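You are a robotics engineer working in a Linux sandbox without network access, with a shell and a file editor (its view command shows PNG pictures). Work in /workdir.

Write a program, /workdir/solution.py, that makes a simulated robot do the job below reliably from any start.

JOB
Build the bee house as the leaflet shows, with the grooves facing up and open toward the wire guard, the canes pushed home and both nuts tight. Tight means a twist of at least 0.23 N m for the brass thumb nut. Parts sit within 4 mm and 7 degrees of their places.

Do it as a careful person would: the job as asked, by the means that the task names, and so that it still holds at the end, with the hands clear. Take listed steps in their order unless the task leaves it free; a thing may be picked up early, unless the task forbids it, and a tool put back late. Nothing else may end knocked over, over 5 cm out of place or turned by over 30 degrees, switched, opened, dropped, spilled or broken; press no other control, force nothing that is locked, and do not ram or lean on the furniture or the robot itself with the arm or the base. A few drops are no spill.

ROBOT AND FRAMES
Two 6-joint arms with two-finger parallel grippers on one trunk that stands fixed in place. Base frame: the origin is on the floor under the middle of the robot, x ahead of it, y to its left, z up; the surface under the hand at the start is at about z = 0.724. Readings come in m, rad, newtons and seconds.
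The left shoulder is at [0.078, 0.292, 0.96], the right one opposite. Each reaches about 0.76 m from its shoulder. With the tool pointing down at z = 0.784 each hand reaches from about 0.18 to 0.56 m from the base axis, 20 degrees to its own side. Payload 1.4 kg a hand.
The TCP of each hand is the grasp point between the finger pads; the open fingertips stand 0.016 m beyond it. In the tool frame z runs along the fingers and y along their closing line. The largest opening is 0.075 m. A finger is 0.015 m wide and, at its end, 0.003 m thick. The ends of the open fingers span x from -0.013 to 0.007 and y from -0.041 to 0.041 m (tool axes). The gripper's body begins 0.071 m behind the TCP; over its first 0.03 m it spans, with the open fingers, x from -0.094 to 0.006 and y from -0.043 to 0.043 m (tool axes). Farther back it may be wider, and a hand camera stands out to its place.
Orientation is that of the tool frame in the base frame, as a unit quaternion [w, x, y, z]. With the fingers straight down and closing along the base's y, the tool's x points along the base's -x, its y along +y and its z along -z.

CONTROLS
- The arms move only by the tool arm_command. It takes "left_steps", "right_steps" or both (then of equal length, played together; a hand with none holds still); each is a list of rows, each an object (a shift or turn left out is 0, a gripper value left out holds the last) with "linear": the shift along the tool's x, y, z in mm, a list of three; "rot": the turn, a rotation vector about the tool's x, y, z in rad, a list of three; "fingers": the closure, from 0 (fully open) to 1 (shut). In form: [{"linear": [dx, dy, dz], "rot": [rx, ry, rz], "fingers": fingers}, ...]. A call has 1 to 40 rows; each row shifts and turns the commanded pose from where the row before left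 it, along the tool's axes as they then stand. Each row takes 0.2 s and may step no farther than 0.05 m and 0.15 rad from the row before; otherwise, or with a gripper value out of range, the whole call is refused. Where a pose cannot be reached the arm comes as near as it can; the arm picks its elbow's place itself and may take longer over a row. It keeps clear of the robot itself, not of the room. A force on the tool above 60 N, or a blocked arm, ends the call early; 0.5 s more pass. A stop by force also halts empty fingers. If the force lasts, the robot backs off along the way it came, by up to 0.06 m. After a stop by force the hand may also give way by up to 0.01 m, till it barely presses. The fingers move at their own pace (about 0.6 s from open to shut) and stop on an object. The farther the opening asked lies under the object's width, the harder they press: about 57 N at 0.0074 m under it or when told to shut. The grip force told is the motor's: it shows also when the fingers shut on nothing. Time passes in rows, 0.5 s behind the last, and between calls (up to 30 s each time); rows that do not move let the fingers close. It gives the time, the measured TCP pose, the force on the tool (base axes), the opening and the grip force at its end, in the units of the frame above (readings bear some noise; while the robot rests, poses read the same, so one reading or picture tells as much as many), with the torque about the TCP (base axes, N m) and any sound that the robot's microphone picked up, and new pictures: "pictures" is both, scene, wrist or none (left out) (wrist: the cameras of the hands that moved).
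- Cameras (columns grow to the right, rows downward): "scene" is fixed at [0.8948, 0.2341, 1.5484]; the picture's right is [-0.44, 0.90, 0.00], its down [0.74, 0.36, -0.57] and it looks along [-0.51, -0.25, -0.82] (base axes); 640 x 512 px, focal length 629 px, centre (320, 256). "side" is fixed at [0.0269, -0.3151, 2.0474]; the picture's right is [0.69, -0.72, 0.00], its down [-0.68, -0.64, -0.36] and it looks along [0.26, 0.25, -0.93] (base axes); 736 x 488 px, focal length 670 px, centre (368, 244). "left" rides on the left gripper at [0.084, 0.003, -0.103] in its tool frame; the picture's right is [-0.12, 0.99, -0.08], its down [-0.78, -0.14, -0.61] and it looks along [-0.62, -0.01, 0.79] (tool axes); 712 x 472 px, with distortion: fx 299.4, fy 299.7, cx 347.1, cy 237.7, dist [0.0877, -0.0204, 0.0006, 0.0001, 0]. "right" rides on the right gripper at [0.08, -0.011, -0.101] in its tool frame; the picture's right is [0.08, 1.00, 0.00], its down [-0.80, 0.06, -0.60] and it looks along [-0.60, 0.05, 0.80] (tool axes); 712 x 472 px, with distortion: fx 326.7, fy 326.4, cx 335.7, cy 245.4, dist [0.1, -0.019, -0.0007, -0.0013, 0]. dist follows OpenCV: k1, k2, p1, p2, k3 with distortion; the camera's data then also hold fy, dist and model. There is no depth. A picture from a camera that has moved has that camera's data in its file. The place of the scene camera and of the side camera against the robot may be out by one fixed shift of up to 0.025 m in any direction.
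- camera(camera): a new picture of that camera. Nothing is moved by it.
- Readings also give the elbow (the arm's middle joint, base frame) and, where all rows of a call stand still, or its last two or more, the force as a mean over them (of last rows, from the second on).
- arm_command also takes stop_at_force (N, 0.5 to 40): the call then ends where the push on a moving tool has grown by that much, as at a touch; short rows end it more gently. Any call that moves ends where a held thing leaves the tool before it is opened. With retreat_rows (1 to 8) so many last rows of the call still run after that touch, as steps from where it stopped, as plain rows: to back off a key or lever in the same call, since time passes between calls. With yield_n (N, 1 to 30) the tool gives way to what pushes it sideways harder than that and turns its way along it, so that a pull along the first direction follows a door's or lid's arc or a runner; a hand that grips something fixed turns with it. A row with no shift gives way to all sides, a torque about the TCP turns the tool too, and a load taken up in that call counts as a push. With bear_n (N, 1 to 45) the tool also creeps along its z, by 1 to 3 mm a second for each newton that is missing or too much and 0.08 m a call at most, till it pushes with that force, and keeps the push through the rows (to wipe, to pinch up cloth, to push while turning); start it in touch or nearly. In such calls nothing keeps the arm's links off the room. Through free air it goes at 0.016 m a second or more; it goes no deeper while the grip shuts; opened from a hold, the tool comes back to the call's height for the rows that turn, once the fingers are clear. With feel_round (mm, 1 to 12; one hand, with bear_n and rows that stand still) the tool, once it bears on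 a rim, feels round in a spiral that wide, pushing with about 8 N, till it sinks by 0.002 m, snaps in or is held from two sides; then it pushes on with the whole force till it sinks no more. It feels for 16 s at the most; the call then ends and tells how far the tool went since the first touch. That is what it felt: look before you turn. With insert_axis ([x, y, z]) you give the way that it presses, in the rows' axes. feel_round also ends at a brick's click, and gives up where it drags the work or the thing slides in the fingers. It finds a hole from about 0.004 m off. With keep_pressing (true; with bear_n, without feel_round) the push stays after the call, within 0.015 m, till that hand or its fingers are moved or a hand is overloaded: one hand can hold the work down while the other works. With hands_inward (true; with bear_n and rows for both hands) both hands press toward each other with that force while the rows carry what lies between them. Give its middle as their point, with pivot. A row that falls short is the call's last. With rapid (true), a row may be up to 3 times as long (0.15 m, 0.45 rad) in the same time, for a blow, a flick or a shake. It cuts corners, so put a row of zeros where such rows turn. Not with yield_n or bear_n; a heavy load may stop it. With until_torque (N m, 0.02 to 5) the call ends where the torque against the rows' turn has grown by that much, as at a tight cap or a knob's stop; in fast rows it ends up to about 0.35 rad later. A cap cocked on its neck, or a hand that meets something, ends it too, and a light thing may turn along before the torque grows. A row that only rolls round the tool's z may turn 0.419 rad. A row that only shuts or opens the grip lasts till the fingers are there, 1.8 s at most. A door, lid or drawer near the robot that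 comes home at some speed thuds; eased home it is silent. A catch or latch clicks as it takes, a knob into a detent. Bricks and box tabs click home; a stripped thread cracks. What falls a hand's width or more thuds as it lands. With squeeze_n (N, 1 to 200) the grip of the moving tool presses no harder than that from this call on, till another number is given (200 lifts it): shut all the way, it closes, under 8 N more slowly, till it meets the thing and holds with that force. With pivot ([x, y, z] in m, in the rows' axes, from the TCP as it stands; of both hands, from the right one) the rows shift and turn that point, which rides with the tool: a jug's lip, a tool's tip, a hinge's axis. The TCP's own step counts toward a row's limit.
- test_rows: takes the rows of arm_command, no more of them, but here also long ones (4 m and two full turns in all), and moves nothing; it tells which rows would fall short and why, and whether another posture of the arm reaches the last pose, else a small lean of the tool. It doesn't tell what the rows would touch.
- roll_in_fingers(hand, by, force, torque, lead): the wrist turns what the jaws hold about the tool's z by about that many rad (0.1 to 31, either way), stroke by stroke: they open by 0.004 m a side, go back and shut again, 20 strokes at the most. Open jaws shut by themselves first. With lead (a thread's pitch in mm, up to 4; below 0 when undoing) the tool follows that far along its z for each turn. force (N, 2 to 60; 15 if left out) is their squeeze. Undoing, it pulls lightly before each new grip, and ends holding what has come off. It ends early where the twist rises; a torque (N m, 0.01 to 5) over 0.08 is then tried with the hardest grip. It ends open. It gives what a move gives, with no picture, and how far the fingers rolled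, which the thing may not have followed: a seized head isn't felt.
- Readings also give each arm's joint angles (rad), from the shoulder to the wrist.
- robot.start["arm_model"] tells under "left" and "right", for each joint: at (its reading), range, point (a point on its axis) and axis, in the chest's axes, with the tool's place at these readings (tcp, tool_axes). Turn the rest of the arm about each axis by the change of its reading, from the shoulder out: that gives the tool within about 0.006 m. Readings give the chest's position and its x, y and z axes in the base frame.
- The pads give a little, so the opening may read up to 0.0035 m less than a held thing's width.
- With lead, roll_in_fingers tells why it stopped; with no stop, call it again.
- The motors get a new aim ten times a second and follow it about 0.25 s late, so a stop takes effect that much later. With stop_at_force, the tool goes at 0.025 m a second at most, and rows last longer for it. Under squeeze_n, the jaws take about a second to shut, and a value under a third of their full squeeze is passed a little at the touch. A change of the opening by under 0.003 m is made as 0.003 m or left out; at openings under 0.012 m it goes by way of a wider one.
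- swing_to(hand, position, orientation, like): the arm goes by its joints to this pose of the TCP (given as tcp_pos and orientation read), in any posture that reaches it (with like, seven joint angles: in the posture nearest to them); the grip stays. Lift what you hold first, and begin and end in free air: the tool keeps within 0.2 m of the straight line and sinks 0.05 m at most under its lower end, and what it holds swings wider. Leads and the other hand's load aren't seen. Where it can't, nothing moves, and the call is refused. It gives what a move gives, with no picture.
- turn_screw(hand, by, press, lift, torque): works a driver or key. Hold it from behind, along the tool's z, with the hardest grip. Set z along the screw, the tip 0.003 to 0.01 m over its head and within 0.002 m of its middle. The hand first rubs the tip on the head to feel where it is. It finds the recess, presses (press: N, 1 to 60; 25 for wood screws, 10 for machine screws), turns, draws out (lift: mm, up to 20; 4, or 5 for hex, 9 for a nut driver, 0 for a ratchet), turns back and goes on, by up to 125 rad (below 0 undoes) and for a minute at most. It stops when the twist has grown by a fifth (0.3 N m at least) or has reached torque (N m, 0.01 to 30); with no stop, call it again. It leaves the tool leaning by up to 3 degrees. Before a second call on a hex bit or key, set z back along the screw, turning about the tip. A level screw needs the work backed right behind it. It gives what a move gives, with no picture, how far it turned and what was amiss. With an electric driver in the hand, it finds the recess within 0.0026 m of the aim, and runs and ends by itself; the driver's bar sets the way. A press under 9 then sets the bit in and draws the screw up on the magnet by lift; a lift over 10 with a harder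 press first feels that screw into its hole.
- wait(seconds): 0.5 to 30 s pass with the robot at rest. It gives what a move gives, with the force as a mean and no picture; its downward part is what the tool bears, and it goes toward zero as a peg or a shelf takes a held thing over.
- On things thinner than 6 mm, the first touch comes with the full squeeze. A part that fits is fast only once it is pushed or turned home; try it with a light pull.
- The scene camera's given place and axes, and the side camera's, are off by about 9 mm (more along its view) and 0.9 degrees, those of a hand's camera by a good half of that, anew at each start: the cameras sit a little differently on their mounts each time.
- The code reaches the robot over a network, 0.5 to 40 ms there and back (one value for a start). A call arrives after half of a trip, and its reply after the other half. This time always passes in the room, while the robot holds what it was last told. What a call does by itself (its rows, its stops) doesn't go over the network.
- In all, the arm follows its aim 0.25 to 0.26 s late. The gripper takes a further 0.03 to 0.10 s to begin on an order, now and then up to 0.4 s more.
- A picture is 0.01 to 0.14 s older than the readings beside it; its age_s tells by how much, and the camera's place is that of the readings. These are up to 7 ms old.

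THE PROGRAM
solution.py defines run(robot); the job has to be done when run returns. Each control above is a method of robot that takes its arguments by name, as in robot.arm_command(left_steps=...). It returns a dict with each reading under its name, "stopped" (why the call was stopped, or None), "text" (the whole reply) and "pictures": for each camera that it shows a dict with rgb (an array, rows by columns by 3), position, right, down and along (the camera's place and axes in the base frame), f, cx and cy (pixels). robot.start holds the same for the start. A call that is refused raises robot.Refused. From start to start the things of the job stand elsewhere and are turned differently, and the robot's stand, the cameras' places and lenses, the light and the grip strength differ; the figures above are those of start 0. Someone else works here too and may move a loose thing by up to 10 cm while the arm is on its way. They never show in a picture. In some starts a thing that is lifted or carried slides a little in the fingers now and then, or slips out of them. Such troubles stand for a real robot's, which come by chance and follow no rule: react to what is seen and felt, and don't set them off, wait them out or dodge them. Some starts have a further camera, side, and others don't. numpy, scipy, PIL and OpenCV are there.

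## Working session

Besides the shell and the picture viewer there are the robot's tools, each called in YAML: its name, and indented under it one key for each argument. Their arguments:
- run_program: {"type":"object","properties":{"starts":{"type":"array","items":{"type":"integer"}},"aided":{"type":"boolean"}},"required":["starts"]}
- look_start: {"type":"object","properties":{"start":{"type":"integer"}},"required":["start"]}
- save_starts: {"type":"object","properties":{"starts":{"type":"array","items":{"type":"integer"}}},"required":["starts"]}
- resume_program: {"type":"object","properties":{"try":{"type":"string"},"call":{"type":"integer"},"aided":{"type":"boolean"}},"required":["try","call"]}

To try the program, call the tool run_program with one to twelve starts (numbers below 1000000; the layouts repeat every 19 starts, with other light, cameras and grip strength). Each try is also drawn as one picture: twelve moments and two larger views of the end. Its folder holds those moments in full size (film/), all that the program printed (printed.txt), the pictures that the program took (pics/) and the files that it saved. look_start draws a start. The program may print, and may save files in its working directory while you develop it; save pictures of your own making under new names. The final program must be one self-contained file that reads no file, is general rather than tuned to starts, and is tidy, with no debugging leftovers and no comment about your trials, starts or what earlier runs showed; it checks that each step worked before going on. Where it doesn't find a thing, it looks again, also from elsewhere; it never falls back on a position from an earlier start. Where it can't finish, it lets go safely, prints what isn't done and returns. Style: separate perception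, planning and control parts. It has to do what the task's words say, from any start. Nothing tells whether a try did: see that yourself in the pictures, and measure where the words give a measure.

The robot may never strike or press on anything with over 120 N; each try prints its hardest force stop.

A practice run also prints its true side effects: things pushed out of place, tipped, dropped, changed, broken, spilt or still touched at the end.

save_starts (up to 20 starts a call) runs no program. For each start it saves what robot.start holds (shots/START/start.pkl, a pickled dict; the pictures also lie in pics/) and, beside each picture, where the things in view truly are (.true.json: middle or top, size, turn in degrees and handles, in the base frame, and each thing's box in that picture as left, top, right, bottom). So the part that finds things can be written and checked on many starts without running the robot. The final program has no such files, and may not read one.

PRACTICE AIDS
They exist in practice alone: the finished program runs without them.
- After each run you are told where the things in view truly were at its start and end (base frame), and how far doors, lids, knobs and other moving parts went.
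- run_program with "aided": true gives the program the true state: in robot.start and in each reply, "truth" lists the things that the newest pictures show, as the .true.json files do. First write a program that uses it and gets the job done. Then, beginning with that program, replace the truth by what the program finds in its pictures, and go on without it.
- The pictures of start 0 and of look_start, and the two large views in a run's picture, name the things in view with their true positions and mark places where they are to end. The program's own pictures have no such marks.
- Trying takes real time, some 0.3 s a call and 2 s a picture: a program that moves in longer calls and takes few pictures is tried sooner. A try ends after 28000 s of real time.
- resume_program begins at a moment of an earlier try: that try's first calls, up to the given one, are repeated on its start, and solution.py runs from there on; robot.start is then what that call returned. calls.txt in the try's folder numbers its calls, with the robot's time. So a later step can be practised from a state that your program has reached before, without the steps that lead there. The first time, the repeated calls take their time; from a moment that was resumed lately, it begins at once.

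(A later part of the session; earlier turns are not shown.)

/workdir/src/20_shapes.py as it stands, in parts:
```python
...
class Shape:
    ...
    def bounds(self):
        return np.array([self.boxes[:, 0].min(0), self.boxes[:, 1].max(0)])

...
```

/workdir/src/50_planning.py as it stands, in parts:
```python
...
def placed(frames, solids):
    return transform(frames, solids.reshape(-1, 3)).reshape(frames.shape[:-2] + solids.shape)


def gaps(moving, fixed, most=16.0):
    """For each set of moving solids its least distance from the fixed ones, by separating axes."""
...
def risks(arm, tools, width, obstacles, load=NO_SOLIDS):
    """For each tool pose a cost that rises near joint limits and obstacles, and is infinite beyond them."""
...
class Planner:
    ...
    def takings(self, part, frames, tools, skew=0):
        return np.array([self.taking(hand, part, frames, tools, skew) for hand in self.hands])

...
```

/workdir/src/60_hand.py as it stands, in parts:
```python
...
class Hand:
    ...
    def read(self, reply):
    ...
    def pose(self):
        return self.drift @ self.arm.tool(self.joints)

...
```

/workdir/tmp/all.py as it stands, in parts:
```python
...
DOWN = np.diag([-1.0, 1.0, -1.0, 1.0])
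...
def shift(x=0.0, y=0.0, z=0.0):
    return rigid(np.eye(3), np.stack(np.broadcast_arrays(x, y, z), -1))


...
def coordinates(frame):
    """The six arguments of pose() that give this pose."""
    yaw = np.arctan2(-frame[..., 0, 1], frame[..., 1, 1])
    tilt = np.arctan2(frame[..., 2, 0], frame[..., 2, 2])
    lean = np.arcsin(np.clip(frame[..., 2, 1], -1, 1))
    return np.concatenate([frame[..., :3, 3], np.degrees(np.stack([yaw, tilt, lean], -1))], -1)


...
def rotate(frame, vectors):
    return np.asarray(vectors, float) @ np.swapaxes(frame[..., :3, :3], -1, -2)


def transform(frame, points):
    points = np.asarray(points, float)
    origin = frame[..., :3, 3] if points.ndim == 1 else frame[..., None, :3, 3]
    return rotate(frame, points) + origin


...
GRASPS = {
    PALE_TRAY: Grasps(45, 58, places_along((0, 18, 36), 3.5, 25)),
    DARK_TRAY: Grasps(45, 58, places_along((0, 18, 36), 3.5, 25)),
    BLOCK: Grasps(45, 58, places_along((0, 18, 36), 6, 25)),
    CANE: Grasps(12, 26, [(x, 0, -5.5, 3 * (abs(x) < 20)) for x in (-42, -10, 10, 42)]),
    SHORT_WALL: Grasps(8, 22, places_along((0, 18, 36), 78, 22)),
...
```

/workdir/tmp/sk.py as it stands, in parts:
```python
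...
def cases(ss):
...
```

```bash
cd /workdir && sed -n 296,342p src/50_planning.py; cat tmp/sk.py; cat src/60_hand.py
```

```text
        """How far points lie within the ground on which the parts were found, which is surely table."""
        return -(points[..., :2] @ self.ground[:, :2].T + self.ground[:, 2]).max(-1)

    def taking(self, hand, part, frames, tools, skew=0):
        """The risk of each grasp for the part lying at each of these poses."""
        grips = frames[..., None, :, :] @ tools
        opening, obstacles = opening_for(part.shape, skew), self.obstacles(part)
        result = risks(hand.arm, grips, opening, obstacles)
        free = np.isfinite(result)
        result[free] = np.maximum(result[free], risks(hand.arm, shift(z=40) @ grips[free], opening, obstacles))
        return result + 8 * sum(norm(transform(tools - failed, (-20, 0, -30))) < 15 for failed in part.failed_grasps)

    def takings(self, part, frames, tools, skew=0):
        return np.array([self.taking(hand, part, frames, tools, skew) for hand in self.hands])

    def fitting(self, hand, part, goal, tools):
        """The risk of each grasp for fitting the part, for each of its alike turns."""
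        floor, = self.room.all(FLOOR)
        distances = np.array([goal.clear, (goal.clear + goal.slack) / 2, goal.slack, goal.slack / 2, 0])
        frames = floor.pose @ goal.at(distances)[:, None] @ alike_turns(goal.shape)
        width = GRASPS[goal.shape].width + (0 if goal.shape in WALLS else 7)
        risk = risks(hand.arm, frames[:, :, None] @ tools, width, self.obstacles(part))
        result = np.maximum(risk[:2].max(0), (risk[0] + risk[2]) * 0.7) + np.minimum(risk[3:], 3).mean(0) * 0.4
        return np.where((goal.shape is NUT) & (tools[:, 2, 2] > -0.992), np.inf, result)

    def free_spots(self, part, faces=(0,), count=90):
        """Some poses at which a part can rest on the table, well apart from the others."""
        x, y, yaw = self.chance.uniform((200, -420, 0), (560, 420, 360), (4000, 3)).T
        rests = np.array(part.shape.rests)[np.resize(faces, len(x))]
        frames = pose(x, y, self.room.table - part.shape.bounds[0, 2], yaw) @ rests
        solids = placed(frames, part.shape.solids[:1])
        free = (self.inland(solids).min((1, 2)) > -12) & (self.inland(frames[:, :3, 3]) > 20) & (part.shape not in WALLS)
        free[free] = gaps(solids[free], self.obstacles(part)[:-1]) > 11
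        order = np.argsort(np.abs(y[free]) * self.chance.random(free.sum()) ** 2)
        return frames[free][order[:count]]

    def free_slots(self):
        rack, = self.room.all(WALL_RACK)
        taken = np.array([wall.local[1, 3] for wall in self.room.parts if wall.parent is rack])
        return np.array([rack.pose @ pose(0, y, RACK_BOTTOM, yaw) for y in RACK_SLOTS for yaw in (0, 180)
                         if (np.abs(taken - y) > 10).all()])

    def stopovers(self, part, goal):
        """Resting places for a change of grasp, the cost of each grasp there, and the cost from there to the goal."""
        grasps, spots = GRASPS[part.shape], self.free_spots(part)
        there = self.takings(part, spots, grasps.tools).swapaxes(0, 1)
        final = np.array([self.fitting(hand, part, goal, grasps.tools).min(0) for hand in self.hands])
exec(open('dev/lib.py').read())
FL=(PALE_TRAY,DARK_TRAY,BLOCK,ROOF)
def cases(ss):
  for s in ss:
    b=loadb(f'tmp/b{s}.pkl');P=b.planner;R=b.room;P.ground=Planner(R,b.hands).ground
    if s==11: R.parts.append(Part(DARK_TRAY,pose(471.2,-413.5,R.table,-177.3)))
    hard=[]
    for it in range(3):
        for p in [p for p in R.parts if p.shape in FL[:2]]:
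            if P.takings(p,p.pose,GRASPS[p.shape].tools).min()<7 and len(R.all(p.shape))>1: R.parts.remove(p)
    for sh in (FL[:2],FL[2:3],FL[3:]):
        for p in [p for p in R.parts if p.shape in sh]:
            r=P.takings(p,p.pose,GRASPS[p.shape].tools).min()
            if r>7: yield s,b,p,r
        R.parts=[p for p in R.parts if p.shape not in sh]
def skew(b,p):
    P=b.planner;best=[];G=GRASPS[p.shape];ob=P.obstacles(p)
    for a in (-34,-23,-12,12,23,34):
        pad=transform(G.tools,9*Z)*[1,1,0];fr=p.pose@shift(*pad.T)@pose(yaw=a)@shift(*-pad.T)
        g=gaps(placed(fr,p.shape.solids),ob[:-1]);w=min(G.width/np.cos(np.radians(a))+20*np.tan(np.radians(abs(a)))+11,75)
        r=np.array([np.maximum(risks(h.arm,fr@G.tools,w,ob),risks(h.arm,shift(z=40)@fr@G.tools,w,ob)) for h in b.hands])+np.where(g>1,0,99)
        best.append(r.min())
    return np.array(best)
def push(b,p):
    P=b.planner;G=GRASPS[p.shape];ob=P.obstacles(p);out=[]
    yaw,tilt=np.array(list(itertools.product(range(-150,151,15),(-30,-15,0,15,30,45)))).T
    for k in range(4):
      o=[]
      for da in (-15,0,15):
        d=rotate(pose(yaw=90*k+da),X);back=p.shape.bounds[1,k%2]/np.cos(np.radians(da))+12;dw=rotate(p.pose,d)
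        ds=np.arange(0,200,20.);mv=shift(*np.outer(ds,dw).T);fr=mv@p.pose
        g=np.minimum.accumulate(gaps(placed(fr,p.shape.solids),ob[:-1]));ok=(g>min(g[0]-1,6))&(P.inland(fr[:,:3,3])>np.minimum(P.inland(p.middle),30)-1)
        t=pose(*(p.middle-back*dw)[:2],b.room.table+4+np.abs(tilt)/9,yaw,tilt)@DOWN@shift(z=-16)
        n=ok.sum() if ok.all() else ok.argmin()
        if n<2: o.append((np.inf,0));continue
        there=(P.takings(p,fr[:n],G.tools)+G.costs).min((0,2))
        al=np.array([np.maximum(np.maximum.accumulate(risks(h.arm,mv[:n,None]@t,0,ob),0),risks(h.arm,shift(z=40)@t,0,ob)) for h in b.hands]).min((0,2))
        o.append(((there+al).min(),ds[(there+al).argmin()]))
      out.append('%.0f@%d'%min(o))
    return out
if __name__=='__main__':
  for s,b,p,r in cases(map(int,sys.argv[1:])): print(s,p.shape.name,coordinates(p.pose)[[0,1,3]].round(),round(r,0),'skew',skew(b,p).round(),'push',*push(b,p),flush=True)


# =============================================================================
# Control: the hands
# =============================================================================

class Hand:
    """One arm with its gripper: turns paths of the true tool pose into rows, and keeps the readings."""

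    FRICTION = np.array([0.003, 0.007, 0.002, 0.0005, 0.0035, 0.002])
    STIFFNESS = np.array([80.0, 80, 80, 10, 10, 10])

    def __init__(self, robot, side):
        self.robot, self.side = robot, side
        self.arm = Kinematics(side)
        self.held, self.held_width, self.drift = None, 0.0, np.eye(4)
        self.lead = np.zeros(6)
        self.read(robot.start)
        self.aim = self.wanted = self.reading
        self.arm.bracket = inverse(self.reading) @ camera_pose(robot.start["pictures"][side])
        self.view = View(robot.start["pictures"][side], self.arm, self.joints, self.width)

    def read(self, reply):
        side = self.side
        turn = Rotation.from_quat(reply[side + "_orientation"], scalar_first=True)
        self.reading = rigid(turn.as_matrix(), 1000 * np.array(reply[side + "_tcp_pos"]))
        self.joints = self.arm.nominal_joints(self.reading)
        self.width = 1000 * reply[side + "_width"]
        self.force, self.torque = np.array(reply[side + "_force"]), reply[side + "_wrist_torque"][2]
        self.picture = (reply.get("pictures") or {}).get(side)
        self.stopped = reply.get("stopped") or "hand out of reach" in reply.get("text", "")
        if self.stopped:
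            self.aim = self.reading

    @property
    def pose(self):
        return self.drift @ self.arm.tool(self.joints)

    @property
    def load(self):
        return placed(self.held.local, self.held.shape.solids) if self.held else NO_SOLIDS

    @property
    def solids(self):
        return arm_solids(self.arm, self.joints, self.pose, self.width)

    def joints_for(self, tools):
        return self.arm.joints(inverse(self.drift) @ tools)

    def paced(self, joints, speed):
        """A path of joint angles cut into the steps of single rows, with a gentle start and end."""
        tools = self.arm.nominal_tool(joints)
        steps = untwist(inverse(tools[:-1]) @ tools[1:])
        distance = np.r_[0, np.cumsum(np.maximum(norm(steps[:, :3]), 330 * norm(steps[:, 3:])) + 1e-6)]
        clock = np.linspace(0, 1, int(7.5 * distance[-1] / speed) + 3)
        eased = distance[-1] * clock ** 2 * (3 - 2 * clock)
        return np.column_stack([np.interp(eased, distance, angles) for angles in joints.T])

    def pressing(self, joints, force):
        """The aims for the soft joints at which the fingertips push with a force."""
        return joints + self.arm.torques(joints, force) / self.STIFFNESS

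    def rows(self, path):
        """Rows along a path of joint angles, leading each joint by what its friction and the load hold back."""
        rows, self.wanted = [], self.arm.nominal_tool(path[-1])
        for before, after in itertools.pairwise(self.pressing(path, Z * (self.held.shape.weight if self.held else 0))):
            self.lead = np.clip(self.lead + 4 * (after - before), -self.FRICTION, self.FRICTION)
            target = self.arm.nominal_tool(after + self.lead)
            step = untwist(inverse(self.aim) @ target)
            count = int(max(norm(step[:3]) / 49, norm(step[3:]) / 0.148)) + 1
            for aim in self.aim @ twist(np.outer(np.arange(1, count + 1) / count, step)):
                step = untwist(inverse(self.aim) @ aim)
                rows.append({"linear": step[:3].tolist(), "rot": step[3:].tolist()})
                self.aim = twist(untwist(aim))
        return rows

    def command(self, rows, picture=False, **options):
        for start in range(0, len(rows), 40):
            last = start + 40 >= len(rows)
            self.read(self.robot.arm_command(**{self.side + "_steps": rows[start:start + 40]},
                                             pictures="wrist" if picture and last else "none", **options))
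            if self.stopped:
                raise Setback(f"the {self.side} hand was held up")

    def play(self, joints, speed=None, width=None, **options):
        """Moves along a path of joint angles; without a speed, each of its steps takes one row."""
        rows = self.rows(self.paced(joints, speed) if speed else joints) + [{"linear": [0, 0, 0]}]
        if width is not None:
            rows[0]["fingers"] = 1 - width / OPEN
        self.command(rows, **options)

    def trim(self):
        """Learns from how far off the hand has come to rest after a move through free air."""
        miss = untwist(inverse(self.wanted) @ self.reading)
        self.aim = self.aim @ twist(miss * np.clip(norm(miss[:3]) / 10, 0.35, 1))
        trace("    trim", self.side[0], (self.reading - self.wanted)[:3, 3], np.degrees(miss[3:]))

    def fly(self, joints, width, **options):
        self.drift = np.eye(4)
        self.play(joints, 220, width, **options)
        self.trim()

    def glide(self, *tools, speed=80, force=(0, 0, 0), **options):
        """Moves the tool along straight lines through these poses, pushing on what it touches with a force."""
        way = np.concatenate([straight(*pair) for pair in itertools.pairwise([self.pose, *tools])])
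        self.play(np.r_[[self.joints], self.pressing(self.joints_for(way), force)], speed, **options)

    def set_width(self, width, **options):
        self.command([{"fingers": float(np.clip(1 - width / OPEN, 0, 1))}], **options)
```

```bash
cd /workdir && cat src/70_job.py
```

```text
# =============================================================================
# Control: the job
# =============================================================================

SURVEY = {
    "left": [(290, 130, 930, 0, -15), (400, 150, 930, -10, 5), (290, 330, 930, 0, -20), (300, 250, 930, 55, 5),
             (440, 340, 930, 0, 0), (400, 330, 920, -60, 15), (300, 360, 930, -10, 20), (500, 300, 930, 0, 15)],
    "right": [(250, -240, 950, -50, 10), (250, -245, 930, 0, -12), (380, -170, 930, -10, 0), (330, -170, 920, 60, 10),
              (290, -70, 930, 0, -15), (400, -70, 930, 10, 10), (350, -100, 920, -45, 20), (300, -170, 930, 0, 20)],
}


def survey(robot, hands):
    """Views of the whole table from both hands."""
    views = [hand.view for hand in hands]
    for places in zip(*(SURVEY[hand.side] for hand in hands)):
        rows = [hand.rows(hand.paced(hand.joints_for(straight(hand.pose, pose(*place) @ DOWN)), 230))
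                for hand, place in zip(hands, places)]
        count = max(map(len, rows)) + 1
        reply = robot.arm_command(pictures="wrist", **{
            hand.side + "_steps": some + [{"linear": [0, 0, 0]}] * (count - len(some)) for hand, some in zip(hands, rows)})
        for hand in hands:
            hand.read(reply)
            views.append(View(hand.picture, hand.arm, hand.joints, hand.width))
    return views


class Builder:
    """Carries out the steps with both hands, looking before and after each."""

    PATIENCE, TIGHT = 7, 0.36

    def __init__(self, robot):
        self.robot = robot
        self.hands = [Hand(robot, side) for side in ("left", "right")]
        self.room = Room(survey(robot, self.hands))
        self.planner = Planner(self.room, self.hands)
        self.steps = leaflet_steps()

    @property
    def floor(self):
        return self.room.all(FLOOR)[0]

    def look(self, hands, doubts):
        """Corrects the hands, their loads and the parts in view by a picture from each hand."""
        for hand in hands:
            picture = hand.picture or self.robot.camera(camera=hand.side)["pictures"][hand.side]
            hand.view = View(picture, hand.arm, hand.joints, hand.width, self.planner.other(hand).solids)
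            hand.drift, hand.picture = np.eye(4), None
            if hand.held:
                hand.held.attach(hand.view)
        fit = self.room.observe([hand.view for hand in hands], doubts)
        for hand in hands:
            hand.drift = twist(untwist(hand.view.pose @ inverse(hand.arm.tool(hand.joints) @ hand.arm.mount())))
            if hand.held:
                hand.held.attach(hand)
        trace_look(self, hands, doubts, fit)
        return fit

    def travel(self, hand, tool, width=None, picture=False):
        """Takes a hand to a pose by a free way; the other hand makes room if it has to."""
        near = self.planner.berth(hand, arm_solids(hand.arm, hand.arm.joints(tool), tool, OPEN, hand.load)[None])[0] < 30
        way = None if near else self.planner.route(hand, tool, width or hand.width)
        if way is None:
            if tool is not self.planner.homes[hand]:
                self.park(self.planner.other(hand))
            way = self.planner.route(hand, tool, width or hand.width)
        if way is None:
            raise Setback(f"no free way for the {hand.side} hand")
        hand.fly(way, width, picture=picture)

    def park(self, hand):
        if norm((hand.pose - self.planner.homes[hand])[:3, 3]) > 20:
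            self.travel(hand, self.planner.homes[hand])

    def watch(self, hand, point, parts, skip=0, height=70):
        """Brings a hand's camera to where it sees these parts; tells whether there is such a place."""
        for tool in self.planner.viewpoints(hand, point, parts, height)[skip:skip + 3]:
            if norm((tool - hand.pose)[:3, 3]) < 30 and np.trace(tool[:3, :3].T @ hand.pose[:3, :3]) > 2.95:
                return True
            if self.planner.route(hand, tool, hand.width) is not None:
                self.travel(hand, tool, None if hand.held else OPEN, picture=True)
                return True
        return False

    def search(self, shape, near=(400, 0)):
        """Looks for one more part of a shape: from three sides round a place, then all over the table."""
        places = np.array(list(itertools.product((250, 450, 650), range(-480, 480, 190))))
        places = sorted(places[self.planner.inland(places) > -120], key=lambda place: norm(place - near))
        views = []
        for number, place in enumerate(np.array([near] * 3 + places)):
            ghosts = [Part(shape, pose(*place + offset, self.room.table)) for offset in itertools.product((-70, 0, 70), repeat=2)]
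            for hand in sorted(self.hands, key=lambda hand: norm(hand.arm.base[:2] - place)):
                if not hand.held and self.watch(hand, ghosts[4].middle, ghosts, skip=6 * number * (number < 3), height=160):
                    self.look([hand], {})
                    views, area = views[-2:] + [hand.view], (place - 140, place + 140)
                    found = len(views) > 1 and self.room.detect_fallen(shape, views, *area)
                    if found := found or number > 1 and self.room.detect(shape, views, 1, *area):
                        self.room.resolve(found, views)
                        return found[0]
                    break
        raise Setback(f"no {shape.name} is to be seen")

    def find_again(self, part):
        """Searches for a part that is not where it was; what it carries has gone with it."""
        family, parts, clutter = self.room.family(part), self.room.parts, self.room.clutter
        self.room.parts = [other for other in parts if other not in family]
        self.room.clutter = np.concatenate([clutter, solids_of(family)])
        try:
            found = self.search(assembly(part, family), part.middle[:2])
        finally:
            self.room.parts, self.room.clutter = parts, clutter
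        part.pose, part.direction_proof, part.failed_grasps = found.pose, found.direction_proof, []

    def confirm(self, hand, part):
        """Looks at a resting part; if it is not where it was, it is searched for."""
        doubt = (1, 0.5, 0, 3, 0, 0.5) if part.parent else (15, 2, 0, 0, 0, 1) if part.shape is CANE else NUDGED
        if self.look([hand], {part: TUMBLED if part.face else doubt}).quality(part) < 0.5:
            self.relocate([hand], part.parent or part)

    def check_house(self, eyes, doubts=()):
        if self.look(eyes, {self.floor: NUDGED, **dict(doubts)}).quality(self.floor, unseen=1.0) < 0.5:
            self.relocate(eyes, self.floor)

    def relocate(self, eyes, part):
        if self.look(eyes, {part: PUSHED}).quality(part) < 0.55:
            self.find_again(part)
            raise Setback(f"the {part.shape.name} has been moved")

    def grip(self, hand, part, grasp, skew=0):
        """Looks at a part from just above and shuts the fingers on it."""
        opening, before = opening_for(part.shape, skew), part.pose
        self.travel(hand, shift(z=42) @ part.pose @ grasp, opening, picture=True)
        self.confirm(hand, part)
        if dot(before[:3, 0], part.pose[:3, 0]) < 0:
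            raise Setback(f"the {part.shape.name} lies the other way round")
        tool = part.pose @ grasp
        hand.glide(shift(z=30) @ tool, tool)
        trace("   at grip", (inverse(tool) @ hand.pose)[:3, 3])
        hand.set_width(0)
        trace("   width", hand.width)
        if not grasps_on(part.shape, part.face).holds(hand.width):
            part.failed_grasps.append(grasp)
            hand.set_width(opening)
            hand.glide(shift(z=42) @ tool)
            raise Setback(f"the grasp of the {part.shape.name} failed")

    def pick(self, hand, part, grasp, skew=0):
        self.grip(hand, part, grasp, skew)
        hand.held, hand.held_width, part.pose = part, hand.width, part.pose @ swivel(grasp, skew)
        part.attach(hand)
        part.local = shift(y=-transform(inverse(hand.pose), part.middle)[1]) @ part.local
        unsure = bool(skew) or part.shape is BLOCK
        hand.glide(shift(z=100 if part.shape in WALLS else 35) @ hand.pose, speed=120, picture=unsure)
        if unsure:
            self.look([hand], {})

    def let_go(self, hand, parent, width, *way):
        hand.set_width(width)
        hand.held.attach(parent)
        hand.held = None
        hand.glide(*way, speed=140, picture=True)

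    def put_down(self, hand, spot):
        part = hand.held
        self.travel(hand, shift(z=35) @ spot @ inverse(part.local), picture=True)
        self.look([hand], {})
        tool = spot @ inverse(part.local)
        hand.glide(shift(z=25) @ tool, shift(z=-1.5) @ tool)
        self.let_go(hand, None, GRASPS[part.shape].opening, shift(z=42) @ tool)
        part.pose = spot
        self.confirm(hand, part)

    def move(self, part, hand, grasp, spot):
        self.pick(hand, part, grasp)
        self.put_down(hand, spot)

    def shove(self, hand, part, touch, run_up, move):
        """Pushes a flat part over the table with both fingertips."""
        self.travel(hand, shift(z=40) @ part.pose @ touch, FORK, picture=True)
        self.confirm(hand, part)
        tool = part.pose @ touch
        hand.glide(shift(z=30) @ tool, tool)
        hand.glide(move @ run_up @ tool, speed=60)
        part.pose = shift(*transform(hand.pose - run_up @ tool, 16 * Z)[:2]) @ part.pose
        trace("   slid", hand.force, coordinates(part.pose))
        hand.glide(part.pose @ touch, shift(z=40) @ part.pose @ touch, picture=True)
        self.relocate([hand], part)
        trace("   slid", coordinates(part.pose))

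    def offset(self, part, goal):
        """How far a part is out of its seat along the way, and its miss across it (floor's axes)."""
        miss = (inverse(self.floor.pose) @ part.pose - goal.seat)[:3, 3]
        return miss @ goal.way_out, miss - (miss @ goal.way_out) * goal.way_out

    def tool_at(self, hand, goal, distance):
        return self.floor.pose @ goal.at(distance) @ inverse(hand.held.local)

    def pass_gate(self, hand, goal, gate, eyes):
        """Takes the held part through a gate; while it is held up, it is drawn back, looked at and tried again."""
        part = hand.held
        on_rod = part.shape not in (CANE, *WALLS)
        ends = np.outer([-1, 1], X * (ROD_X * (part.shape is not NUT) if on_rod else part.shape.bounds[1, 0]))

        def lag_behind(frame):
            return (transform(inverse(self.floor.pose) @ part.pose - frame, ends) @ goal.way_out).max()

        for attempt in range(18 if on_rod else 7):
            if attempt == (1 if part.shape is CANE else 4):
                self.add_witness(eyes, part)
            doubts = {part: SLID_IN_HAND} if attempt and len(eyes) > 1 and part.shape not in (NUT, ROOF) else {}
            way = entry(goal, gate, unit(-part.local[0, :3] * [1, 1, 0]), attempt)
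            if (attempt % 3 == 1 if on_rod else attempt) or (attempt == 0 and part.shape in (ROOF, NUT, *WALLS)):
                hand.glide(self.floor.pose @ shift(*7 * goal.way_out) @ way[0] @ inverse(part.local), picture=True)
                self.check_house(eyes, doubts)
                trace("   before", coordinates(inverse(self.floor.pose @ shift(*7 * goal.way_out) @ way[0]) @ part.pose))
                if lag_behind(way[0]) > 20:
                    break
            tools = self.floor.pose @ way @ inverse(part.local)
            hand.glide(shift(*rotate(self.floor.pose, 4 * goal.way_out)) @ tools[0], tools[0])
            if norm(hand.force) < 3:
                hand.trim()
            hand.play(hand.joints_for(tools), picture=not on_rod)
            if not on_rod:
                self.check_house(eyes)
            trace("   fed", attempt, lag_behind(way[-1]), self.offset(part, goal)[1], hand.force)
            if lag_behind(way[-1]) < (6 if part.shape is CANE else 4.5):
                return
            hand.glide(shift(*rotate(self.floor.pose, 8 * goal.way_out)) @ hand.pose)
        hand.glide(self.tool_at(hand, goal, goal.clear))
        raise Setback(f"the {part.shape.name} does not go in")

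    def add_witness(self, eyes, part):
        """Lets the other hand look on too, if it can."""
        other = self.planner.other(eyes[0])
        if other not in eyes and self.watch(other, (part.middle + self.floor.middle) / 2, [part, self.floor]):
            eyes.append(other)

    def push_home(self, goal):
        """Pushes a part into its seat with the shut fingers, and looks where it ends."""
        hand, tool = self.planner.push(goal.part, goal)

        def tool_at(distance):
            return self.floor.pose @ goal.at(distance) @ tool

        self.travel(hand, tool_at(max(goal.gap + 16, goal.slack + 10)), 0, picture=True)
        self.check_house([hand])
        hand.glide(tool_at(-10), speed=45, picture=True)
        goal.part.local = goal.seat
        self.check_house([hand])
        lag = max(transform(hand.pose - tool_at(0), 16 * Z) @ rotate(self.floor.pose, goal.way_out), 0)
        trace("   pushed", transform(hand.pose - tool_at(0), 16 * Z), hand.force)
        goal.part.local = goal.at(lag)
        hand.glide(tool_at(lag + 22), picture=True)
        self.inspect([hand], goal, 0.2 if goal.shape in WALLS else 5)

    def inspect(self, eyes, goal, doubt):
        """Looks where a part sits that has been let go; along its way it may be off by the doubt."""
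        part = goal.part
        fit = self.look(eyes, {self.floor: NUDGED, part: np.r_[np.where(goal.way_out, doubt, 1), 1, min(doubt, 3), 1]})
        trace("   placed", fit.quality(part), coordinates(inverse(goal.seat) @ part.local))
        if fit.quality(part, unseen=1.0) < 0.35:
            part.attach(None)
            goal.part = None
            self.find_again(part)
            raise Setback(f"the {part.shape.name} has not stayed in its place")

    def seat(self, goal):
        """Makes sure that a fitted part is home; if it will not go, it counts as loose again."""
        for limit in (2, 2.5, 3):
            if goal.gap > limit:
                self.push_home(goal)
        if goal.gap > 4:
            goal.part.attach(None)
            goal.part = None
            raise Setback(f"the {goal.shape.name} does not go home")

    def fit(self, hand, goal):
        """Brings the held part into its seat and lets go of it."""
        part = hand.held
        risk = self.planner.fitting(hand, part, goal, inverse(part.local)[None])
        part.local = part.local @ inverse(alike_turns(part.shape)[risk.argmin()])
        self.travel(hand, self.tool_at(hand, goal, goal.clear), picture=True)
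        eyes = [hand]
        if part.shape in (ROOF, NUT):
            self.add_witness(eyes, part)
        self.check_house(eyes)
        trace("   hover", coordinates(inverse(self.floor.pose @ goal.at(goal.clear)) @ part.pose), "grasp", coordinates(inverse(part.local) @ DOWN))
        for gate in goal.gates:
            self.pass_gate(hand, goal, gate, eyes)
        distance = self.planner.release_distance(hand, goal)
        distance = max(distance + 4, 40) if part.shape is CANE else distance - 0.5
        hand.glide(self.tool_at(hand, goal, distance))
        trace("   release", distance, *self.offset(part, goal), hand.force)
        away = shift(z=ROD_TOP + 35 - transform(inverse(self.floor.pose), hand.pose[:3, 3])[2]) @ hand.pose
        self.let_go(hand, self.floor, GRASPS[part.shape].width + 7, away)
        goal.part, part.local = part, goal.at(distance * (part.shape is CANE))
        self.inspect(eyes, goal, 5 + goal.gap / 5)

    def bring_floor_near(self, place):
        """Clears a work place and slides the house toward it."""
        def near(aim):
            return norm((coordinates(self.floor.pose)[[0, 1, 3]] - aim) @ np.linalg.inv(WORK_SPREAD)) < 1.4

        for hand in self.hands:
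            if hand.held:
                self.put_down(hand, self.planner.resting_place(hand))
        for nut in self.room.loose(NUT):
            if move := not nut.face and self.planner.clearing(nut):
                self.move(nut, *move)
        end = place
        for _ in range(6):
            if near(end):
                return
            frames, end = self.planner.floor_path(place)
            if near(end):
                return
            hand, grasp, count = self.planner.stroke(frames)
            trace("stroke", hand.side, coordinates(grasp @ DOWN), count)
            self.park(self.planner.other(hand))
            self.drag(hand, grasp, frames[1:count])

    def drag(self, hand, grasp, frames):
        """Slides the house along some poses, pushing on where its friction holds the soft arm back."""
        self.grip(hand, self.floor, grasp)
        self.floor.attach(hand)
        tools, force = frames @ inverse(self.floor.local), np.zeros(3)
        try:
            hand.glide(*tools, speed=70)
            while norm(miss := transform(tools[-1] - hand.pose, 9 * Z) * [1, 1, 0]) > 6 and norm(force) < 9:
                trace("   dragged", hand.force, force, miss)
                force += unit(miss) * min(0.17 * norm(miss), 5)
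                hand.glide(tools[-1], speed=50, force=force)
            trace("   dragged", hand.force, force, miss)
            hand.glide(hand.pose)
        finally:
            x, y, _, yaw = coordinates(self.floor.pose @ shift(z=70))[:4]
            self.floor.local, self.floor.parent = pose(x, y, frames[0, 2, 3], yaw), None
            hand.set_width(GRASPS[FLOOR].opening)
        hand.glide(shift(z=75) @ hand.pose, picture=True)
        self.relocate([hand], self.floor)
        trace("   floor", coordinates(self.floor.pose))

    def turn(self, hand, tools, firm):
        """Turns a nut by one stroke; tells the largest twist and the last pose that was reached.

        A firm stroke bears down, so that the house stays put, and goes in steps that shorten as the twist rises.
        """
        hand.set_width(0, squeeze_n=200 if firm else 15)
        path, done, twists = hand.pressing(hand.joints_for(tools), -Z * (14 if firm else 3)), 0, [0.0]
        held = GRASPS[NUT].holds(hand.width)
        while held and done < len(path) - 1 and twists[-1] < self.TIGHT and np.sum(np.array(twists) > 0.2) < 7:
            count = len(path) if not firm else 3 if done and twists[-1] < 0.12 else 1
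            start, done = done, min(done + count, len(path) - 1)
            hand.play(path[[start, *range(start, done + 1)]])
            twists.append(hand.torque)
            trace("   turned", firm, done, hand.torque, hand.force)
        hand.glide(hand.pose)
        hand.set_width(GRASPS[NUT].width + 11, squeeze_n=200)
        if not held:
            raise Setback("the grasp of the nut failed")
        return max(twists) * firm, done

    def tighten(self, nut):
        """Runs a nut down with a light grip, then turns it firmly until the wrist feels enough twist."""
        hand, stroke = self.planner.sweep(nut)
        self.park(self.planner.other(hand))
        self.travel(hand, shift(*nut.pose[:3, 3] + 40 * Z) @ stroke[0], GRASPS[NUT].opening, picture=True)
        self.check_house([hand])
        hand.glide(shift(*nut.pose[:3, 3] + 25 * Z) @ stroke[0], shift(*nut.pose[:3, 3]) @ stroke[0], picture=True)
        slips = 0
        for turns in np.arange(0, 12, len(stroke) / 50):
            self.check_house([hand], {nut: ON_THREAD})
            gap, tools = nut.local[2, 3] - WALL_TOP - ROOF.level, shift(*nut.pose[:3, 3]) @ stroke
            trace("  nut", hand.side, len(stroke), gap, (hand.pose - tools[0])[:3, 3], coordinates(self.floor.pose)[[0, 1, 3]])
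            largest, done = self.turn(hand, tools, firm=gap < 1.0 or turns > 7.5)
            slips += largest > 0.8 * self.TIGHT
            if largest >= self.TIGHT or slips == 2:
                hand.glide(shift(z=45) @ hand.pose)
                return
            hand.play(hand.joints_for(tools[done::-1]), picture=True)
        raise Setback("the nut does not get tight")

    def take_next(self, goals):
        """Takes up a part for one of these goals, or first sets it upright or brings it within reach."""
        for part in self.room.parts:
            if part.face and not part.parent:
                return self.move(part, *self.planner.righting(part))
        cost, _, part, hand, grasp = self.planner.choose(goals)
        trace("PLAN", part.shape.name, hand.side, cost, coordinates(part.pose)[[0, 1, 3]], coordinates(grasp @ DOWN)[[0, 3, 4]])
        risk = self.planner.taking(hand, part, part.pose, grasp[None])[0] if cost < np.inf else cost
        if risk > 7 and part.shape in (PALE_TRAY, DARK_TRAY, BLOCK, ROOF):
            remedies = {self.pick: self.planner.skewed_grasp(part), self.shove: self.planner.shove(part)}
            remedy, (effort, helper, *plan) = min(remedies.items(), key=lambda item: item[1][0])
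            if effort < risk:
                trace("slide", remedy.__name__, risk, effort, helper.side, plan[-1][:2, 3] if len(plan) > 2 else plan[-1], coordinates(part.pose @ plan[0] @ DOWN))
                return remedy(helper, part, *plan)
        if cost == np.inf:
            raise Setback(f"the {part.shape.name} is out of reach")
        self.pick(hand, part, grasp)

    def advance(self, goals):
        """Reaches one of these goals and takes it off the list."""
        for _ in range(12):
            for goal in goals:
                if goal.part:
                    self.seat(goal)
                    return goals.remove(goal)
            hand = next((hand for hand in self.hands if hand.held), None)
            if not hand:
                self.take_next(goals)
                continue
            goal, spot = self.planner.destination(hand, goals)
            if spot is None:
                self.fit(hand, goal)
            else:
                self.put_down(hand, spot)
        raise Setback(f"no grasp suits the {goals[0].shape.name}")

    def take_stock(self):
        """Searches for what has slipped out of a hand or has not been seen yet."""
        for hand in self.hands:
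            if hand.held and hand.width < hand.held_width / 2:
                part, hand.held = hand.held, None
                part.attach(None)
                self.find_again(part)
        while missing := self.room.missing():
            self.search(missing[0])

    def persist(self, task, *arguments):
        """Carries out a task, trying it again after a setback."""
        for self.planner.setbacks in range(self.PATIENCE + 1):
            save(self)
            try:
                self.take_stock()
                return task(*arguments)
            except (Setback, self.robot.Refused) as setback:
                trace("SETBACK", setback)
                if self.planner.setbacks == self.PATIENCE:
                    raise Setback(setback) from None

    def build(self):
        for goals in filter(None, self.steps):
            if goals[0].shape in WORK_PLACES:
                self.persist(self.bring_floor_near, WORK_PLACES[goals[0].shape])
            while goals:
                self.persist(self.advance, goals)
        nuts = self.room.all(NUT)
        for nut in nuts + nuts[:1]:
            self.persist(self.tighten, nut)

    def withdraw(self):
        """Sets down what the hands still hold and takes them clear."""
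        for hand in self.hands:
            with contextlib.suppress(Setback):
                if hand.held:
                    self.put_down(hand, self.planner.resting_place(hand))
            with contextlib.suppress(Setback):
                if hand.held:
                    hand.glide(shift(z=self.room.table - hand.held.solids[..., 2].min()) @ hand.pose, stop_at_force=6)
            with contextlib.suppress(Setback):
                if hand.held:
                    self.let_go(hand, None, GRASPS[hand.held.shape].opening, shift(z=60) @ hand.pose)
                self.park(hand)


def run(robot):
    builder = Builder(robot)
    try:
        builder.build()
        print("The bee house is built and both nuts are tight.")
    except Setback as setback:
        left = [f"fitting a {goal.shape.name}" for goals in builder.steps for goal in goals] + ["tightening the nuts"]
        print(f"Stopped because {setback}. Not done: {', '.join(dict.fromkeys(left))}.")
    builder.withdraw()
```

```bash
cd /workdir && cat > tmp/sk3.py <<'E'
__name__='x'
exec(open('tmp/sk.py').read())
for s,b,p,r in cases(map(int,sys.argv[1:])):
    P=b.planner;part=p
    print(s,p.shape.name,coordinates(p.pose).round(),r)
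    grasps, obstacles = GRASPS[part.shape], P.obstacles(part)
    distances = np.arange(0, 200, 15)
    for fork,yaws in ((24,(0,180)),(24,(-15,0,15,165,180,195)),(12,(0,180)),(0,range(0,360,15))):
      yaw, tilt, back = np.array(list(itertools.product(yaws, range(-30, 51, 10), (15, 22, 30)))).T
      out=[]
      for side, slant in itertools.product(range(4), (-12, 0, 12)):
            frame, depth = part.pose @ pose(*part.shape.bounds.mean(0)[:2], yaw=90 * side), np.ptp(part.shape.bounds[:, side % 2]) / 2
            heading = rotate(frame @ pose(yaw=slant), X)
            moves = shift(*np.outer(heading, distances))
            tools = frame @ pose(-depth - back, -(depth + back) * np.radians(slant), 5 + np.abs(tilt) / 9, yaw, tilt) @ DOWN @ shift(z=-16)
            gap, inland = gaps(placed(moves, part.solids), obstacles[:-1]), P.inland(transform(moves, part.middle))
            moves = moves[np.logical_and.accumulate((gap > min(gap[0] - 1, 6)) & (inland > min(inland[0] - 1, 30)))]
            there = (P.takings(part, moves @ part.pose, grasps.tools) + grasps.costs).min((0, 2))
            for hand in b.hands:
                first = risks(hand.arm, shift(z=np.array([[0], [40]])) @ tools, fork, P.obstacles()).max(0)
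                along = np.maximum.accumulate(np.maximum(risks(hand.arm, moves[:, None] @ tools, fork, obstacles), first))
                costs = along + (np.abs(tilt) + back) / 40 + (there + distances[:len(moves)] / 60)[:, None]
                last, number = np.unravel_index(costs.argmin(), costs.shape)
                if first.min()<np.inf: print(fork,len(yaws),side,slant,hand.side,'first',first.min().round(1),'n',len(moves),'there',there.round(),'cost',costs.min().round(1),last,yaw[number],tilt[number],back[number])
E
./py tmp/sk3.py 11 9
```

```text
11 pale tray [ 237. -255.  723.  -19.    0.    0.] 16.04323626896781
24 2 1 -12 left first 2.7 n 8 there [16.  1.  1.  1.  1.  1.  1.  1.] cost 5.6 2 180 50 22
24 2 1 -12 right first 1.9 n 8 there [16.  1.  1.  1.  1.  1.  1.  1.] cost 4.0 2 0 -10 30
24 2 1 0 left first 0.5 n 11 there [16.  4.  1.  1.  1.  1.  1.  1.  1.  1.  1.] cost 3.8 2 180 50 30
24 2 1 0 right first 0.5 n 11 there [16.  4.  1.  1.  1.  1.  1.  1.  1.  1.  1.] cost 2.5 2 0 0 30
24 2 1 12 left first 0.6 n 11 there [16.  5.  2.  1.  1.  1.  1.  1.  1.  1.  3.] cost 4.5 3 180 50 30
24 2 1 12 right first 0.3 n 11 there [16.  5.  2.  1.  1.  1.  1.  1.  1.  1.  3.] cost 3.0 3 0 0 30
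24 2 2 12 right first 11.6 n 2 there [16. 11.] cost 28.8 0 180 10 22
24 2 3 -12 left first 0.1 n 4 there [16.  5. 12.  5.] cost 7.0 3 0 40 15
24 2 3 -12 right first 0.1 n 4 there [16.  5. 12.  5.] cost 6.0 3 180 0 15
24 2 3 0 left first 0.1 n 6 there [16. 17.  7.  9. 17. 18.] cost 8.8 2 0 40 15
24 2 3 0 right first 0.1 n 6 there [16. 17.  7.  9. 17. 18.] cost 7.8 2 180 0 15
24 2 3 12 left first 0.2 n 11 there [16. 17. 12.  3.  5. 16.  3.  4. inf inf inf] cost 5.5 3 0 40 15
24 2 3 12 right first 0.1 n 11 there [16. 17. 12.  3.  5. 16.  3.  4. inf inf inf] cost 4.5 3 180 0 15
24 6 1 -12 left first 1.6 n 8 there [16.  1.  1.  1.  1.  1.  1.  1.] cost 5.1 2 165 50 30
24 6 1 -12 right first 1.9 n 8 there [16.  1.  1.  1.  1.  1.  1.  1.] cost 4.0 2 0 -10 30
24 6 1 0 left first 0.5 n 11 there [16.  4.  1.  1.  1.  1.  1.  1.  1.  1.  1.] cost 3.7 2 195 40 30
24 6 1 0 right first 0.5 n 11 there [16.  4.  1.  1.  1.  1.  1.  1.  1.  1.  1.] cost 2.5 2 0 0 30
24 6 1 12 left first 0.6 n 11 there [16.  5.  2.  1.  1.  1.  1.  1.  1.  1.  3.] cost 4.5 3 195 40 30
24 6 1 12 right first 0.3 n 11 there [16.  5.  2.  1.  1.  1.  1.  1.  1.  1.  3.] cost 3.0 3 195 0 22
24 6 2 -12 right first 4.8 n 2 there [16.  5.] cost 22.0 0 165 10 22
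24 6 2 0 right first 2.4 n 2 there [16.  8.] cost 19.8 0 195 10 30
24 6 2 12 left first 14.7 n 2 there [16. 11.] cost 32.8 0 165 40 30
24 6 2 12 right first 6.4 n 2 there [16. 11.] cost 24.0 0 165 20 30
24 6 3 -12 left first 0.1 n 4 there [16.  5. 12.  5.] cost 7.0 3 0 40 15
24 6 3 -12 right first 0.1 n 4 there [16.  5. 12.  5.] cost 6.0 3 180 0 15
24 6 3 0 left first 0.1 n 6 there [16. 17.  7.  9. 17. 18.] cost 8.8 2 15 30 22
24 6 3 0 right first 0.1 n 6 there [16. 17.  7.  9. 17. 18.] cost 7.8 2 180 0 15
24 6 3 12 left first 0.1 n 11 there [16. 17. 12.  3.  5. 16.  3.  4. inf inf inf] cost 5.5 3 0 40 15
24 6 3 12 right first 0.1 n 11 there [16. 17. 12.  3.  5. 16.  3.  4. inf inf inf] cost 4.5 3 180 0 15
12 2 1 -12 left first 2.7 n 8 there [16.  1.  1.  1.  1.  1.  1.  1.] cost 5.6 2 180 50 22
12 2 1 -12 right first 1.9 n 8 there [16.  1.  1.  1.  1.  1.  1.  1.] cost 4.0 2 0 -10 30
12 2 1 0 left first 0.5 n 11 there [16.  4.  1.  1.  1.  1.  1.  1.  1.  1.  1.] cost 3.8 2 180 50 30
12 2 1 0 right first 0.5 n 11 there [16.  4.  1.  1.  1.  1.  1.  1.  1.  1.  1.] cost 2.5 2 0 0 30
12 2 1 12 left first 0.6 n 11 there [16.  5.  2.  1.  1.  1.  1.  1.  1.  1.  3.] cost 4.5 3 180 50 30
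12 2 1 12 right first 0.3 n 11 there [16.  5.  2.  1.  1.  1.  1.  1.  1.  1.  3.] cost 3.0 3 0 0 30
12 2 3 -12 left first 0.1 n 4 there [16.  5. 12.  5.] cost 7.0 3 0 40 15
12 2 3 -12 right first 0.1 n 4 there [16.  5. 12.  5.] cost 6.0 3 180 0 15
12 2 3 0 left first 0.1 n 6 there [16. 17.  7.  9. 17. 18.] cost 8.8 2 0 40 15
12 2 3 0 right first 0.1 n 6 there [16. 17.  7.  9. 17. 18.] cost 7.8 2 180 0 15
12 2 3 12 left first 0.2 n 11 there [16. 17. 12.  3.  5. 16.  3.  4. inf inf inf] cost 5.5 3 0 40 15
12 2 3 12 right first 0.1 n 11 there [16. 17. 12.  3.  5. 16.  3.  4. inf inf inf] cost 4.5 3 180 0 15
0 24 0 -12 left first 13.4 n 6 there [16.  4.  2.  6. inf inf] cost 16.8 2 60 -30 15
0 24 0 -12 right first 1.8 n 6 there [16.  4.  2.  6. inf inf] cost 5.4 2 60 -30 22
0 24 0 0 left first 37.8 n 5 there [16.  5.  2.  3. 14.] cost 41.7 2 60 -30 22
0 24 0 0 right first 13.8 n 5 there [16.  5.  2.  3. 14.] cost 17.7 2 60 -30 22
0 24 1 -12 left first 1.1 n 8 there [16.  1.  1.  1.  1.  1.  1.  1.] cost 4.6 1 165 50 30
0 24 1 -12 right first 0.2 n 8 there [16.  1.  1.  1.  1.  1.  1.  1.] cost 2.3 2 210 -20 15
0 24 1 0 left first 0.5 n 11 there [16.  4.  1.  1.  1.  1.  1.  1.  1.  1.  1.] cost 3.7 2 195 40 30
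0 24 1 0 right first 0.2 n 11 there [16.  4.  1.  1.  1.  1.  1.  1.  1.  1.  1.] cost 2.3 2 210 -10 15
0 24 1 12 left first 0.5 n 11 there [16.  5.  2.  1.  1.  1.  1.  1.  1.  1.  3.] cost 4.3 3 195 40 30
0 24 1 12 right first 0.2 n 11 there [16.  5.  2.  1.  1.  1.  1.  1.  1.  1.  3.] cost 2.8 3 210 0 22
0 24 2 -12 left first 0.2 n 2 there [16.  5.] cost 7.5 1 105 50 22
0 24 2 -12 right first 0.1 n 2 there [16.  5.] cost 5.9 1 270 0 15
0 24 2 0 left first 0.2 n 2 there [16.  8.] cost 10.6 1 120 50 30
0 24 2 0 right first 0.1 n 2 there [16.  8.] cost 9.0 1 270 0 15
0 24 2 12 left first 0.2 n 2 there [16. 11.] cost 12.8 1 120 40 22
0 24 2 12 right first 0.1 n 2 there [16. 11.] cost 11.4 1 270 0 15
0 24 3 -12 left first 0.1 n 4 there [16.  5. 12.  5.] cost 7.0 1 30 30 22
0 24 3 -12 right first 0.1 n 4 there [16.  5. 12.  5.] cost 6.0 3 180 0 15
0 24 3 0 left first 0.1 n 6 there [16. 17.  7.  9. 17. 18.] cost 8.7 2 30 30 22
0 24 3 0 right first 0.1 n 6 there [16. 17.  7.  9. 17. 18.] cost 7.8 2 180 0 15
0 24 3 12 left first 0.1 n 11 there [16. 17. 12.  3.  5. 16.  3.  4. inf inf inf] cost 5.5 3 0 40 15
0 24 3 12 right first 0.1 n 11 there [16. 17. 12.  3.  5. 16.  3.  4. inf inf inf] cost 4.5 3 180 0 15
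11 dark tray [ 471. -414.  723. -177.    0.    0.] inf
24 2 0 -12 right first 0.1 n 1 there [inf] cost inf 0 0 -30 15
24 2 0 0 right first 0.2 n 14 there [inf inf inf 12.  5.  3.  3.  2.  2.  3.  4. 11. inf inf] cost inf 0 0 -30 15
24 2 0 12 right first 0.5 n 7 there [inf inf inf inf  6.  9. 11.] cost inf 0 0 -30 15
24 2 2 -12 right first 1.2 n 1 there [inf] cost inf 0 0 -30 15
24 2 2 0 right first 3.6 n 1 there [inf] cost inf 0 0 -30 15
24 6 0 -12 right first 0.1 n 1 there [inf] cost inf 0 -15 -30 15
24 6 0 0 right first 0.2 n 14 there [inf inf inf 12.  5.  3.  3.  2.  2.  3.  4. 11. inf inf] cost 29.3 3 165 10 30
24 6 0 12 right first 0.5 n 7 there [inf inf inf inf  6.  9. 11.] cost inf 0 -15 -30 15
24 6 2 -12 right first 1.2 n 1 there [inf] cost inf 0 -15 -30 15
24 6 2 0 right first 0.3 n 1 there [inf] cost inf 0 -15 -30 15
24 6 2 12 right first 1.2 n 1 there [inf] cost inf 0 -15 -30 15
12 2 0 -12 right first 0.1 n 1 there [inf] cost inf 0 0 -30 15
12 2 0 0 right first 0.2 n 14 there [inf inf inf 12.  5.  3.  3.  2.  2.  3.  4. 11. inf inf] cost inf 0 0 -30 15
12 2 0 12 right first 0.5 n 7 there [inf inf inf inf  6.  9. 11.] cost inf 0 0 -30 15
12 2 2 -12 right first 0.8 n 1 there [inf] cost inf 0 0 -30 15
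12 2 2 0 right first 3.6 n 1 there [inf] cost inf 0 0 -30 15
0 24 0 -12 right first 0.1 n 1 there [inf] cost inf 0 0 -30 15
0 24 0 0 right first 0.2 n 14 there [inf inf inf 12.  5.  3.  3.  2.  2.  3.  4. 11. inf inf] cost 7.4 4 120 10 22
0 24 0 12 right first 0.3 n 7 there [inf inf inf inf  6.  9. 11.] cost 8.7 4 105 10 22
0 24 2 -12 right first 0.3 n 1 there [inf] cost inf 0 0 -30 15
0 24 2 0 right first 0.3 n 1 there [inf] cost inf 0 0 -30 15
0 24 2 12 right first 0.2 n 1 there [inf] cost inf 0 0 -30 15
0 24 3 0 right first 11.4 n 1 there [inf] cost inf 0 0 -30 15
0 24 3 12 right first 7.4 n 1 there [inf] cost inf 0 0 -30 15
9 pale tray [ 253. -290.  721.   -6.    0.   -0.] inf
24 2 1 -12 left first 1.0 n 5 there [inf 23. inf  8. 12.] cost 11.7 3 180 50 30
24 2 1 -12 right first 0.6 n 5 there [inf 23. inf  8. 12.] cost 10.2 3 0 0 30
24 2 1 0 left first 6.2 n 14 there [inf inf inf inf  9.  2.  1.  1.  1.  1.  1.  1.  1.  1.] cost 10.7 6 180 50 22
24 2 1 0 right first 6.5 n 14 there [inf inf inf inf  9.  2.  1.  1.  1.  1.  1.  1.  1.  1.] cost 14.7 5 180 20 15
24 2 2 12 right first 7.1 n 3 there [inf inf inf] cost inf 0 0 -30 15
24 2 3 -12 left first 0.1 n 1 there [inf] cost inf 0 0 -30 15
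24 2 3 -12 right first 0.2 n 1 there [inf] cost inf 0 0 -30 15
24 2 3 0 left first 0.1 n 1 there [inf] cost inf 0 0 -30 15
24 2 3 0 right first 0.2 n 1 there [inf] cost inf 0 0 -30 15
24 2 3 12 left first 0.1 n 1 there [inf] cost inf 0 0 -30 15
24 2 3 12 right first 0.2 n 1 there [inf] cost inf 0 0 -30 15
24 6 1 -12 left first 1.0 n 5 there [inf 23. inf  8. 12.] cost 11.7 3 180 50 30
24 6 1 -12 right first 0.5 n 5 there [inf 23. inf  8. 12.] cost 10.1 3 -15 0 30
24 6 1 0 left first 6.2 n 14 there [inf inf inf inf  9.  2.  1.  1.  1.  1.  1.  1.  1.  1.] cost 10.7 6 180 50 22
24 6 1 0 right first 6.4 n 14 there [inf inf inf inf  9.  2.  1.  1.  1.  1.  1.  1.  1.  1.] cost 9.8 6 165 0 15
24 6 2 0 right first 23.1 n 3 there [inf inf inf] cost inf 0 -15 -30 15
24 6 2 12 right first 5.6 n 3 there [inf inf inf] cost inf 0 -15 -30 15
24 6 3 -12 left first 0.1 n 1 there [inf] cost inf 0 -15 -30 15
24 6 3 -12 right first 0.2 n 1 there [inf] cost inf 0 -15 -30 15
24 6 3 0 left first 0.1 n 1 there [inf] cost inf 0 -15 -30 15
24 6 3 0 right first 0.2 n 1 there [inf] cost inf 0 -15 -30 15
24 6 3 12 left first 0.1 n 1 there [inf] cost inf 0 -15 -30 15
24 6 3 12 right first 0.2 n 1 there [inf] cost inf 0 -15 -30 15
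12 2 1 -12 left first 1.0 n 5 there [inf 23. inf  8. 12.] cost 11.7 3 180 50 30
12 2 1 -12 right first 0.4 n 5 there [inf 23. inf  8. 12.] cost 9.5 3 180 0 15
12 2 1 0 left first 1.9 n 14 there [inf inf inf inf  9.  2.  1.  1.  1.  1.  1.  1.  1.  1.] cost 6.5 6 180 50 30
12 2 1 0 right first 1.4 n 14 there [inf inf inf inf  9.  2.  1.  1.  1.  1.  1.  1.  1.  1.] cost 5.2 6 180 10 15
12 2 1 12 left first 17.8 n 14 there [inf inf  8.  8. 15.  4.  1.  1.  1.  1.  1.  1.  1.  1.] cost 21.6 6 180 50 15
12 2 1 12 right first 13.4 n 14 there [inf inf  8.  8. 15.  4.  1.  1.  1.  1.  1.  1.  1.  1.] cost 23.4 2 180 30 15
12 2 2 12 right first 15.3 n 3 there [inf inf inf] cost inf 0 0 -30 15
12 2 3 -12 left first 0.1 n 1 there [inf] cost inf 0 0 -30 15
12 2 3 -12 right first 0.2 n 1 there [inf] cost inf 0 0 -30 15
12 2 3 0 left first 0.1 n 1 there [inf] cost inf 0 0 -30 15
12 2 3 0 right first 0.2 n 1 there [inf] cost inf 0 0 -30 15
12 2 3 12 left first 0.1 n 1 there [inf] cost inf 0 0 -30 15
12 2 3 12 right first 0.2 n 1 there [inf] cost inf 0 0 -30 15
0 24 0 -12 left first 5.5 n 3 there [inf inf inf] cost inf 0 0 -30 15
0 24 0 -12 right first 2.4 n 3 there [inf inf inf] cost inf 0 0 -30 15
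0 24 0 0 left first 43.9 n 3 there [inf inf inf] cost inf 0 0 -30 15
0 24 0 0 right first 9.4 n 3 there [inf inf inf] cost inf 0 0 -30 15
0 24 0 12 right first 6.2 n 3 there [inf inf inf] cost inf 0 0 -30 15
0 24 1 -12 left first 1.0 n 5 there [inf 23. inf  8. 12.] cost 11.7 3 180 50 30
0 24 1 -12 right first 0.3 n 5 there [inf 23. inf  8. 12.] cost 9.5 3 180 0 15
0 24 1 0 left first 0.9 n 14 there [inf inf inf inf  9.  2.  1.  1.  1.  1.  1.  1.  1.  1.] cost 5.6 6 195 50 30
0 24 1 0 right first 0.3 n 14 there [inf inf inf inf  9.  2.  1.  1.  1.  1.  1.  1.  1.  1.] cost 3.6 6 180 0 15
0 24 1 12 left first 3.3 n 14 there [inf inf  8.  8. 15.  4.  1.  1.  1.  1.  1.  1.  1.  1.] cost 7.3 6 180 50 22
0 24 1 12 right first 1.0 n 14 there [inf inf  8.  8. 15.  4.  1.  1.  1.  1.  1.  1.  1.  1.] cost 4.4 6 345 30 15
0 24 2 -12 left first 1.1 n 3 there [inf inf inf] cost inf 0 0 -30 15
0 24 2 -12 right first 0.3 n 3 there [inf inf inf] cost inf 0 0 -30 15
0 24 2 0 left first 0.9 n 3 there [inf inf inf] cost inf 0 0 -30 15
0 24 2 0 right first 0.4 n 3 there [inf inf inf] cost inf 0 0 -30 15
0 24 2 12 left first 0.3 n 3 there [inf inf inf] cost inf 0 0 -30 15
0 24 2 12 right first 0.2 n 3 there [inf inf inf] cost inf 0 0 -30 15
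0 24 3 -12 left first 0.1 n 1 there [inf] cost inf 0 0 -30 15
0 24 3 -12 right first 0.1 n 1 there [inf] cost inf 0 0 -30 15
0 24 3 0 left first 0.1 n 1 there [inf] cost inf 0 0 -30 15
0 24 3 0 right first 0.2 n 1 there [inf] cost inf 0 0 -30 15
0 24 3 12 left first 0.1 n 1 there [inf] cost inf 0 0 -30 15
0 24 3 12 right first 0.2 n 1 there [inf] cost inf 0 0 -30 15
```

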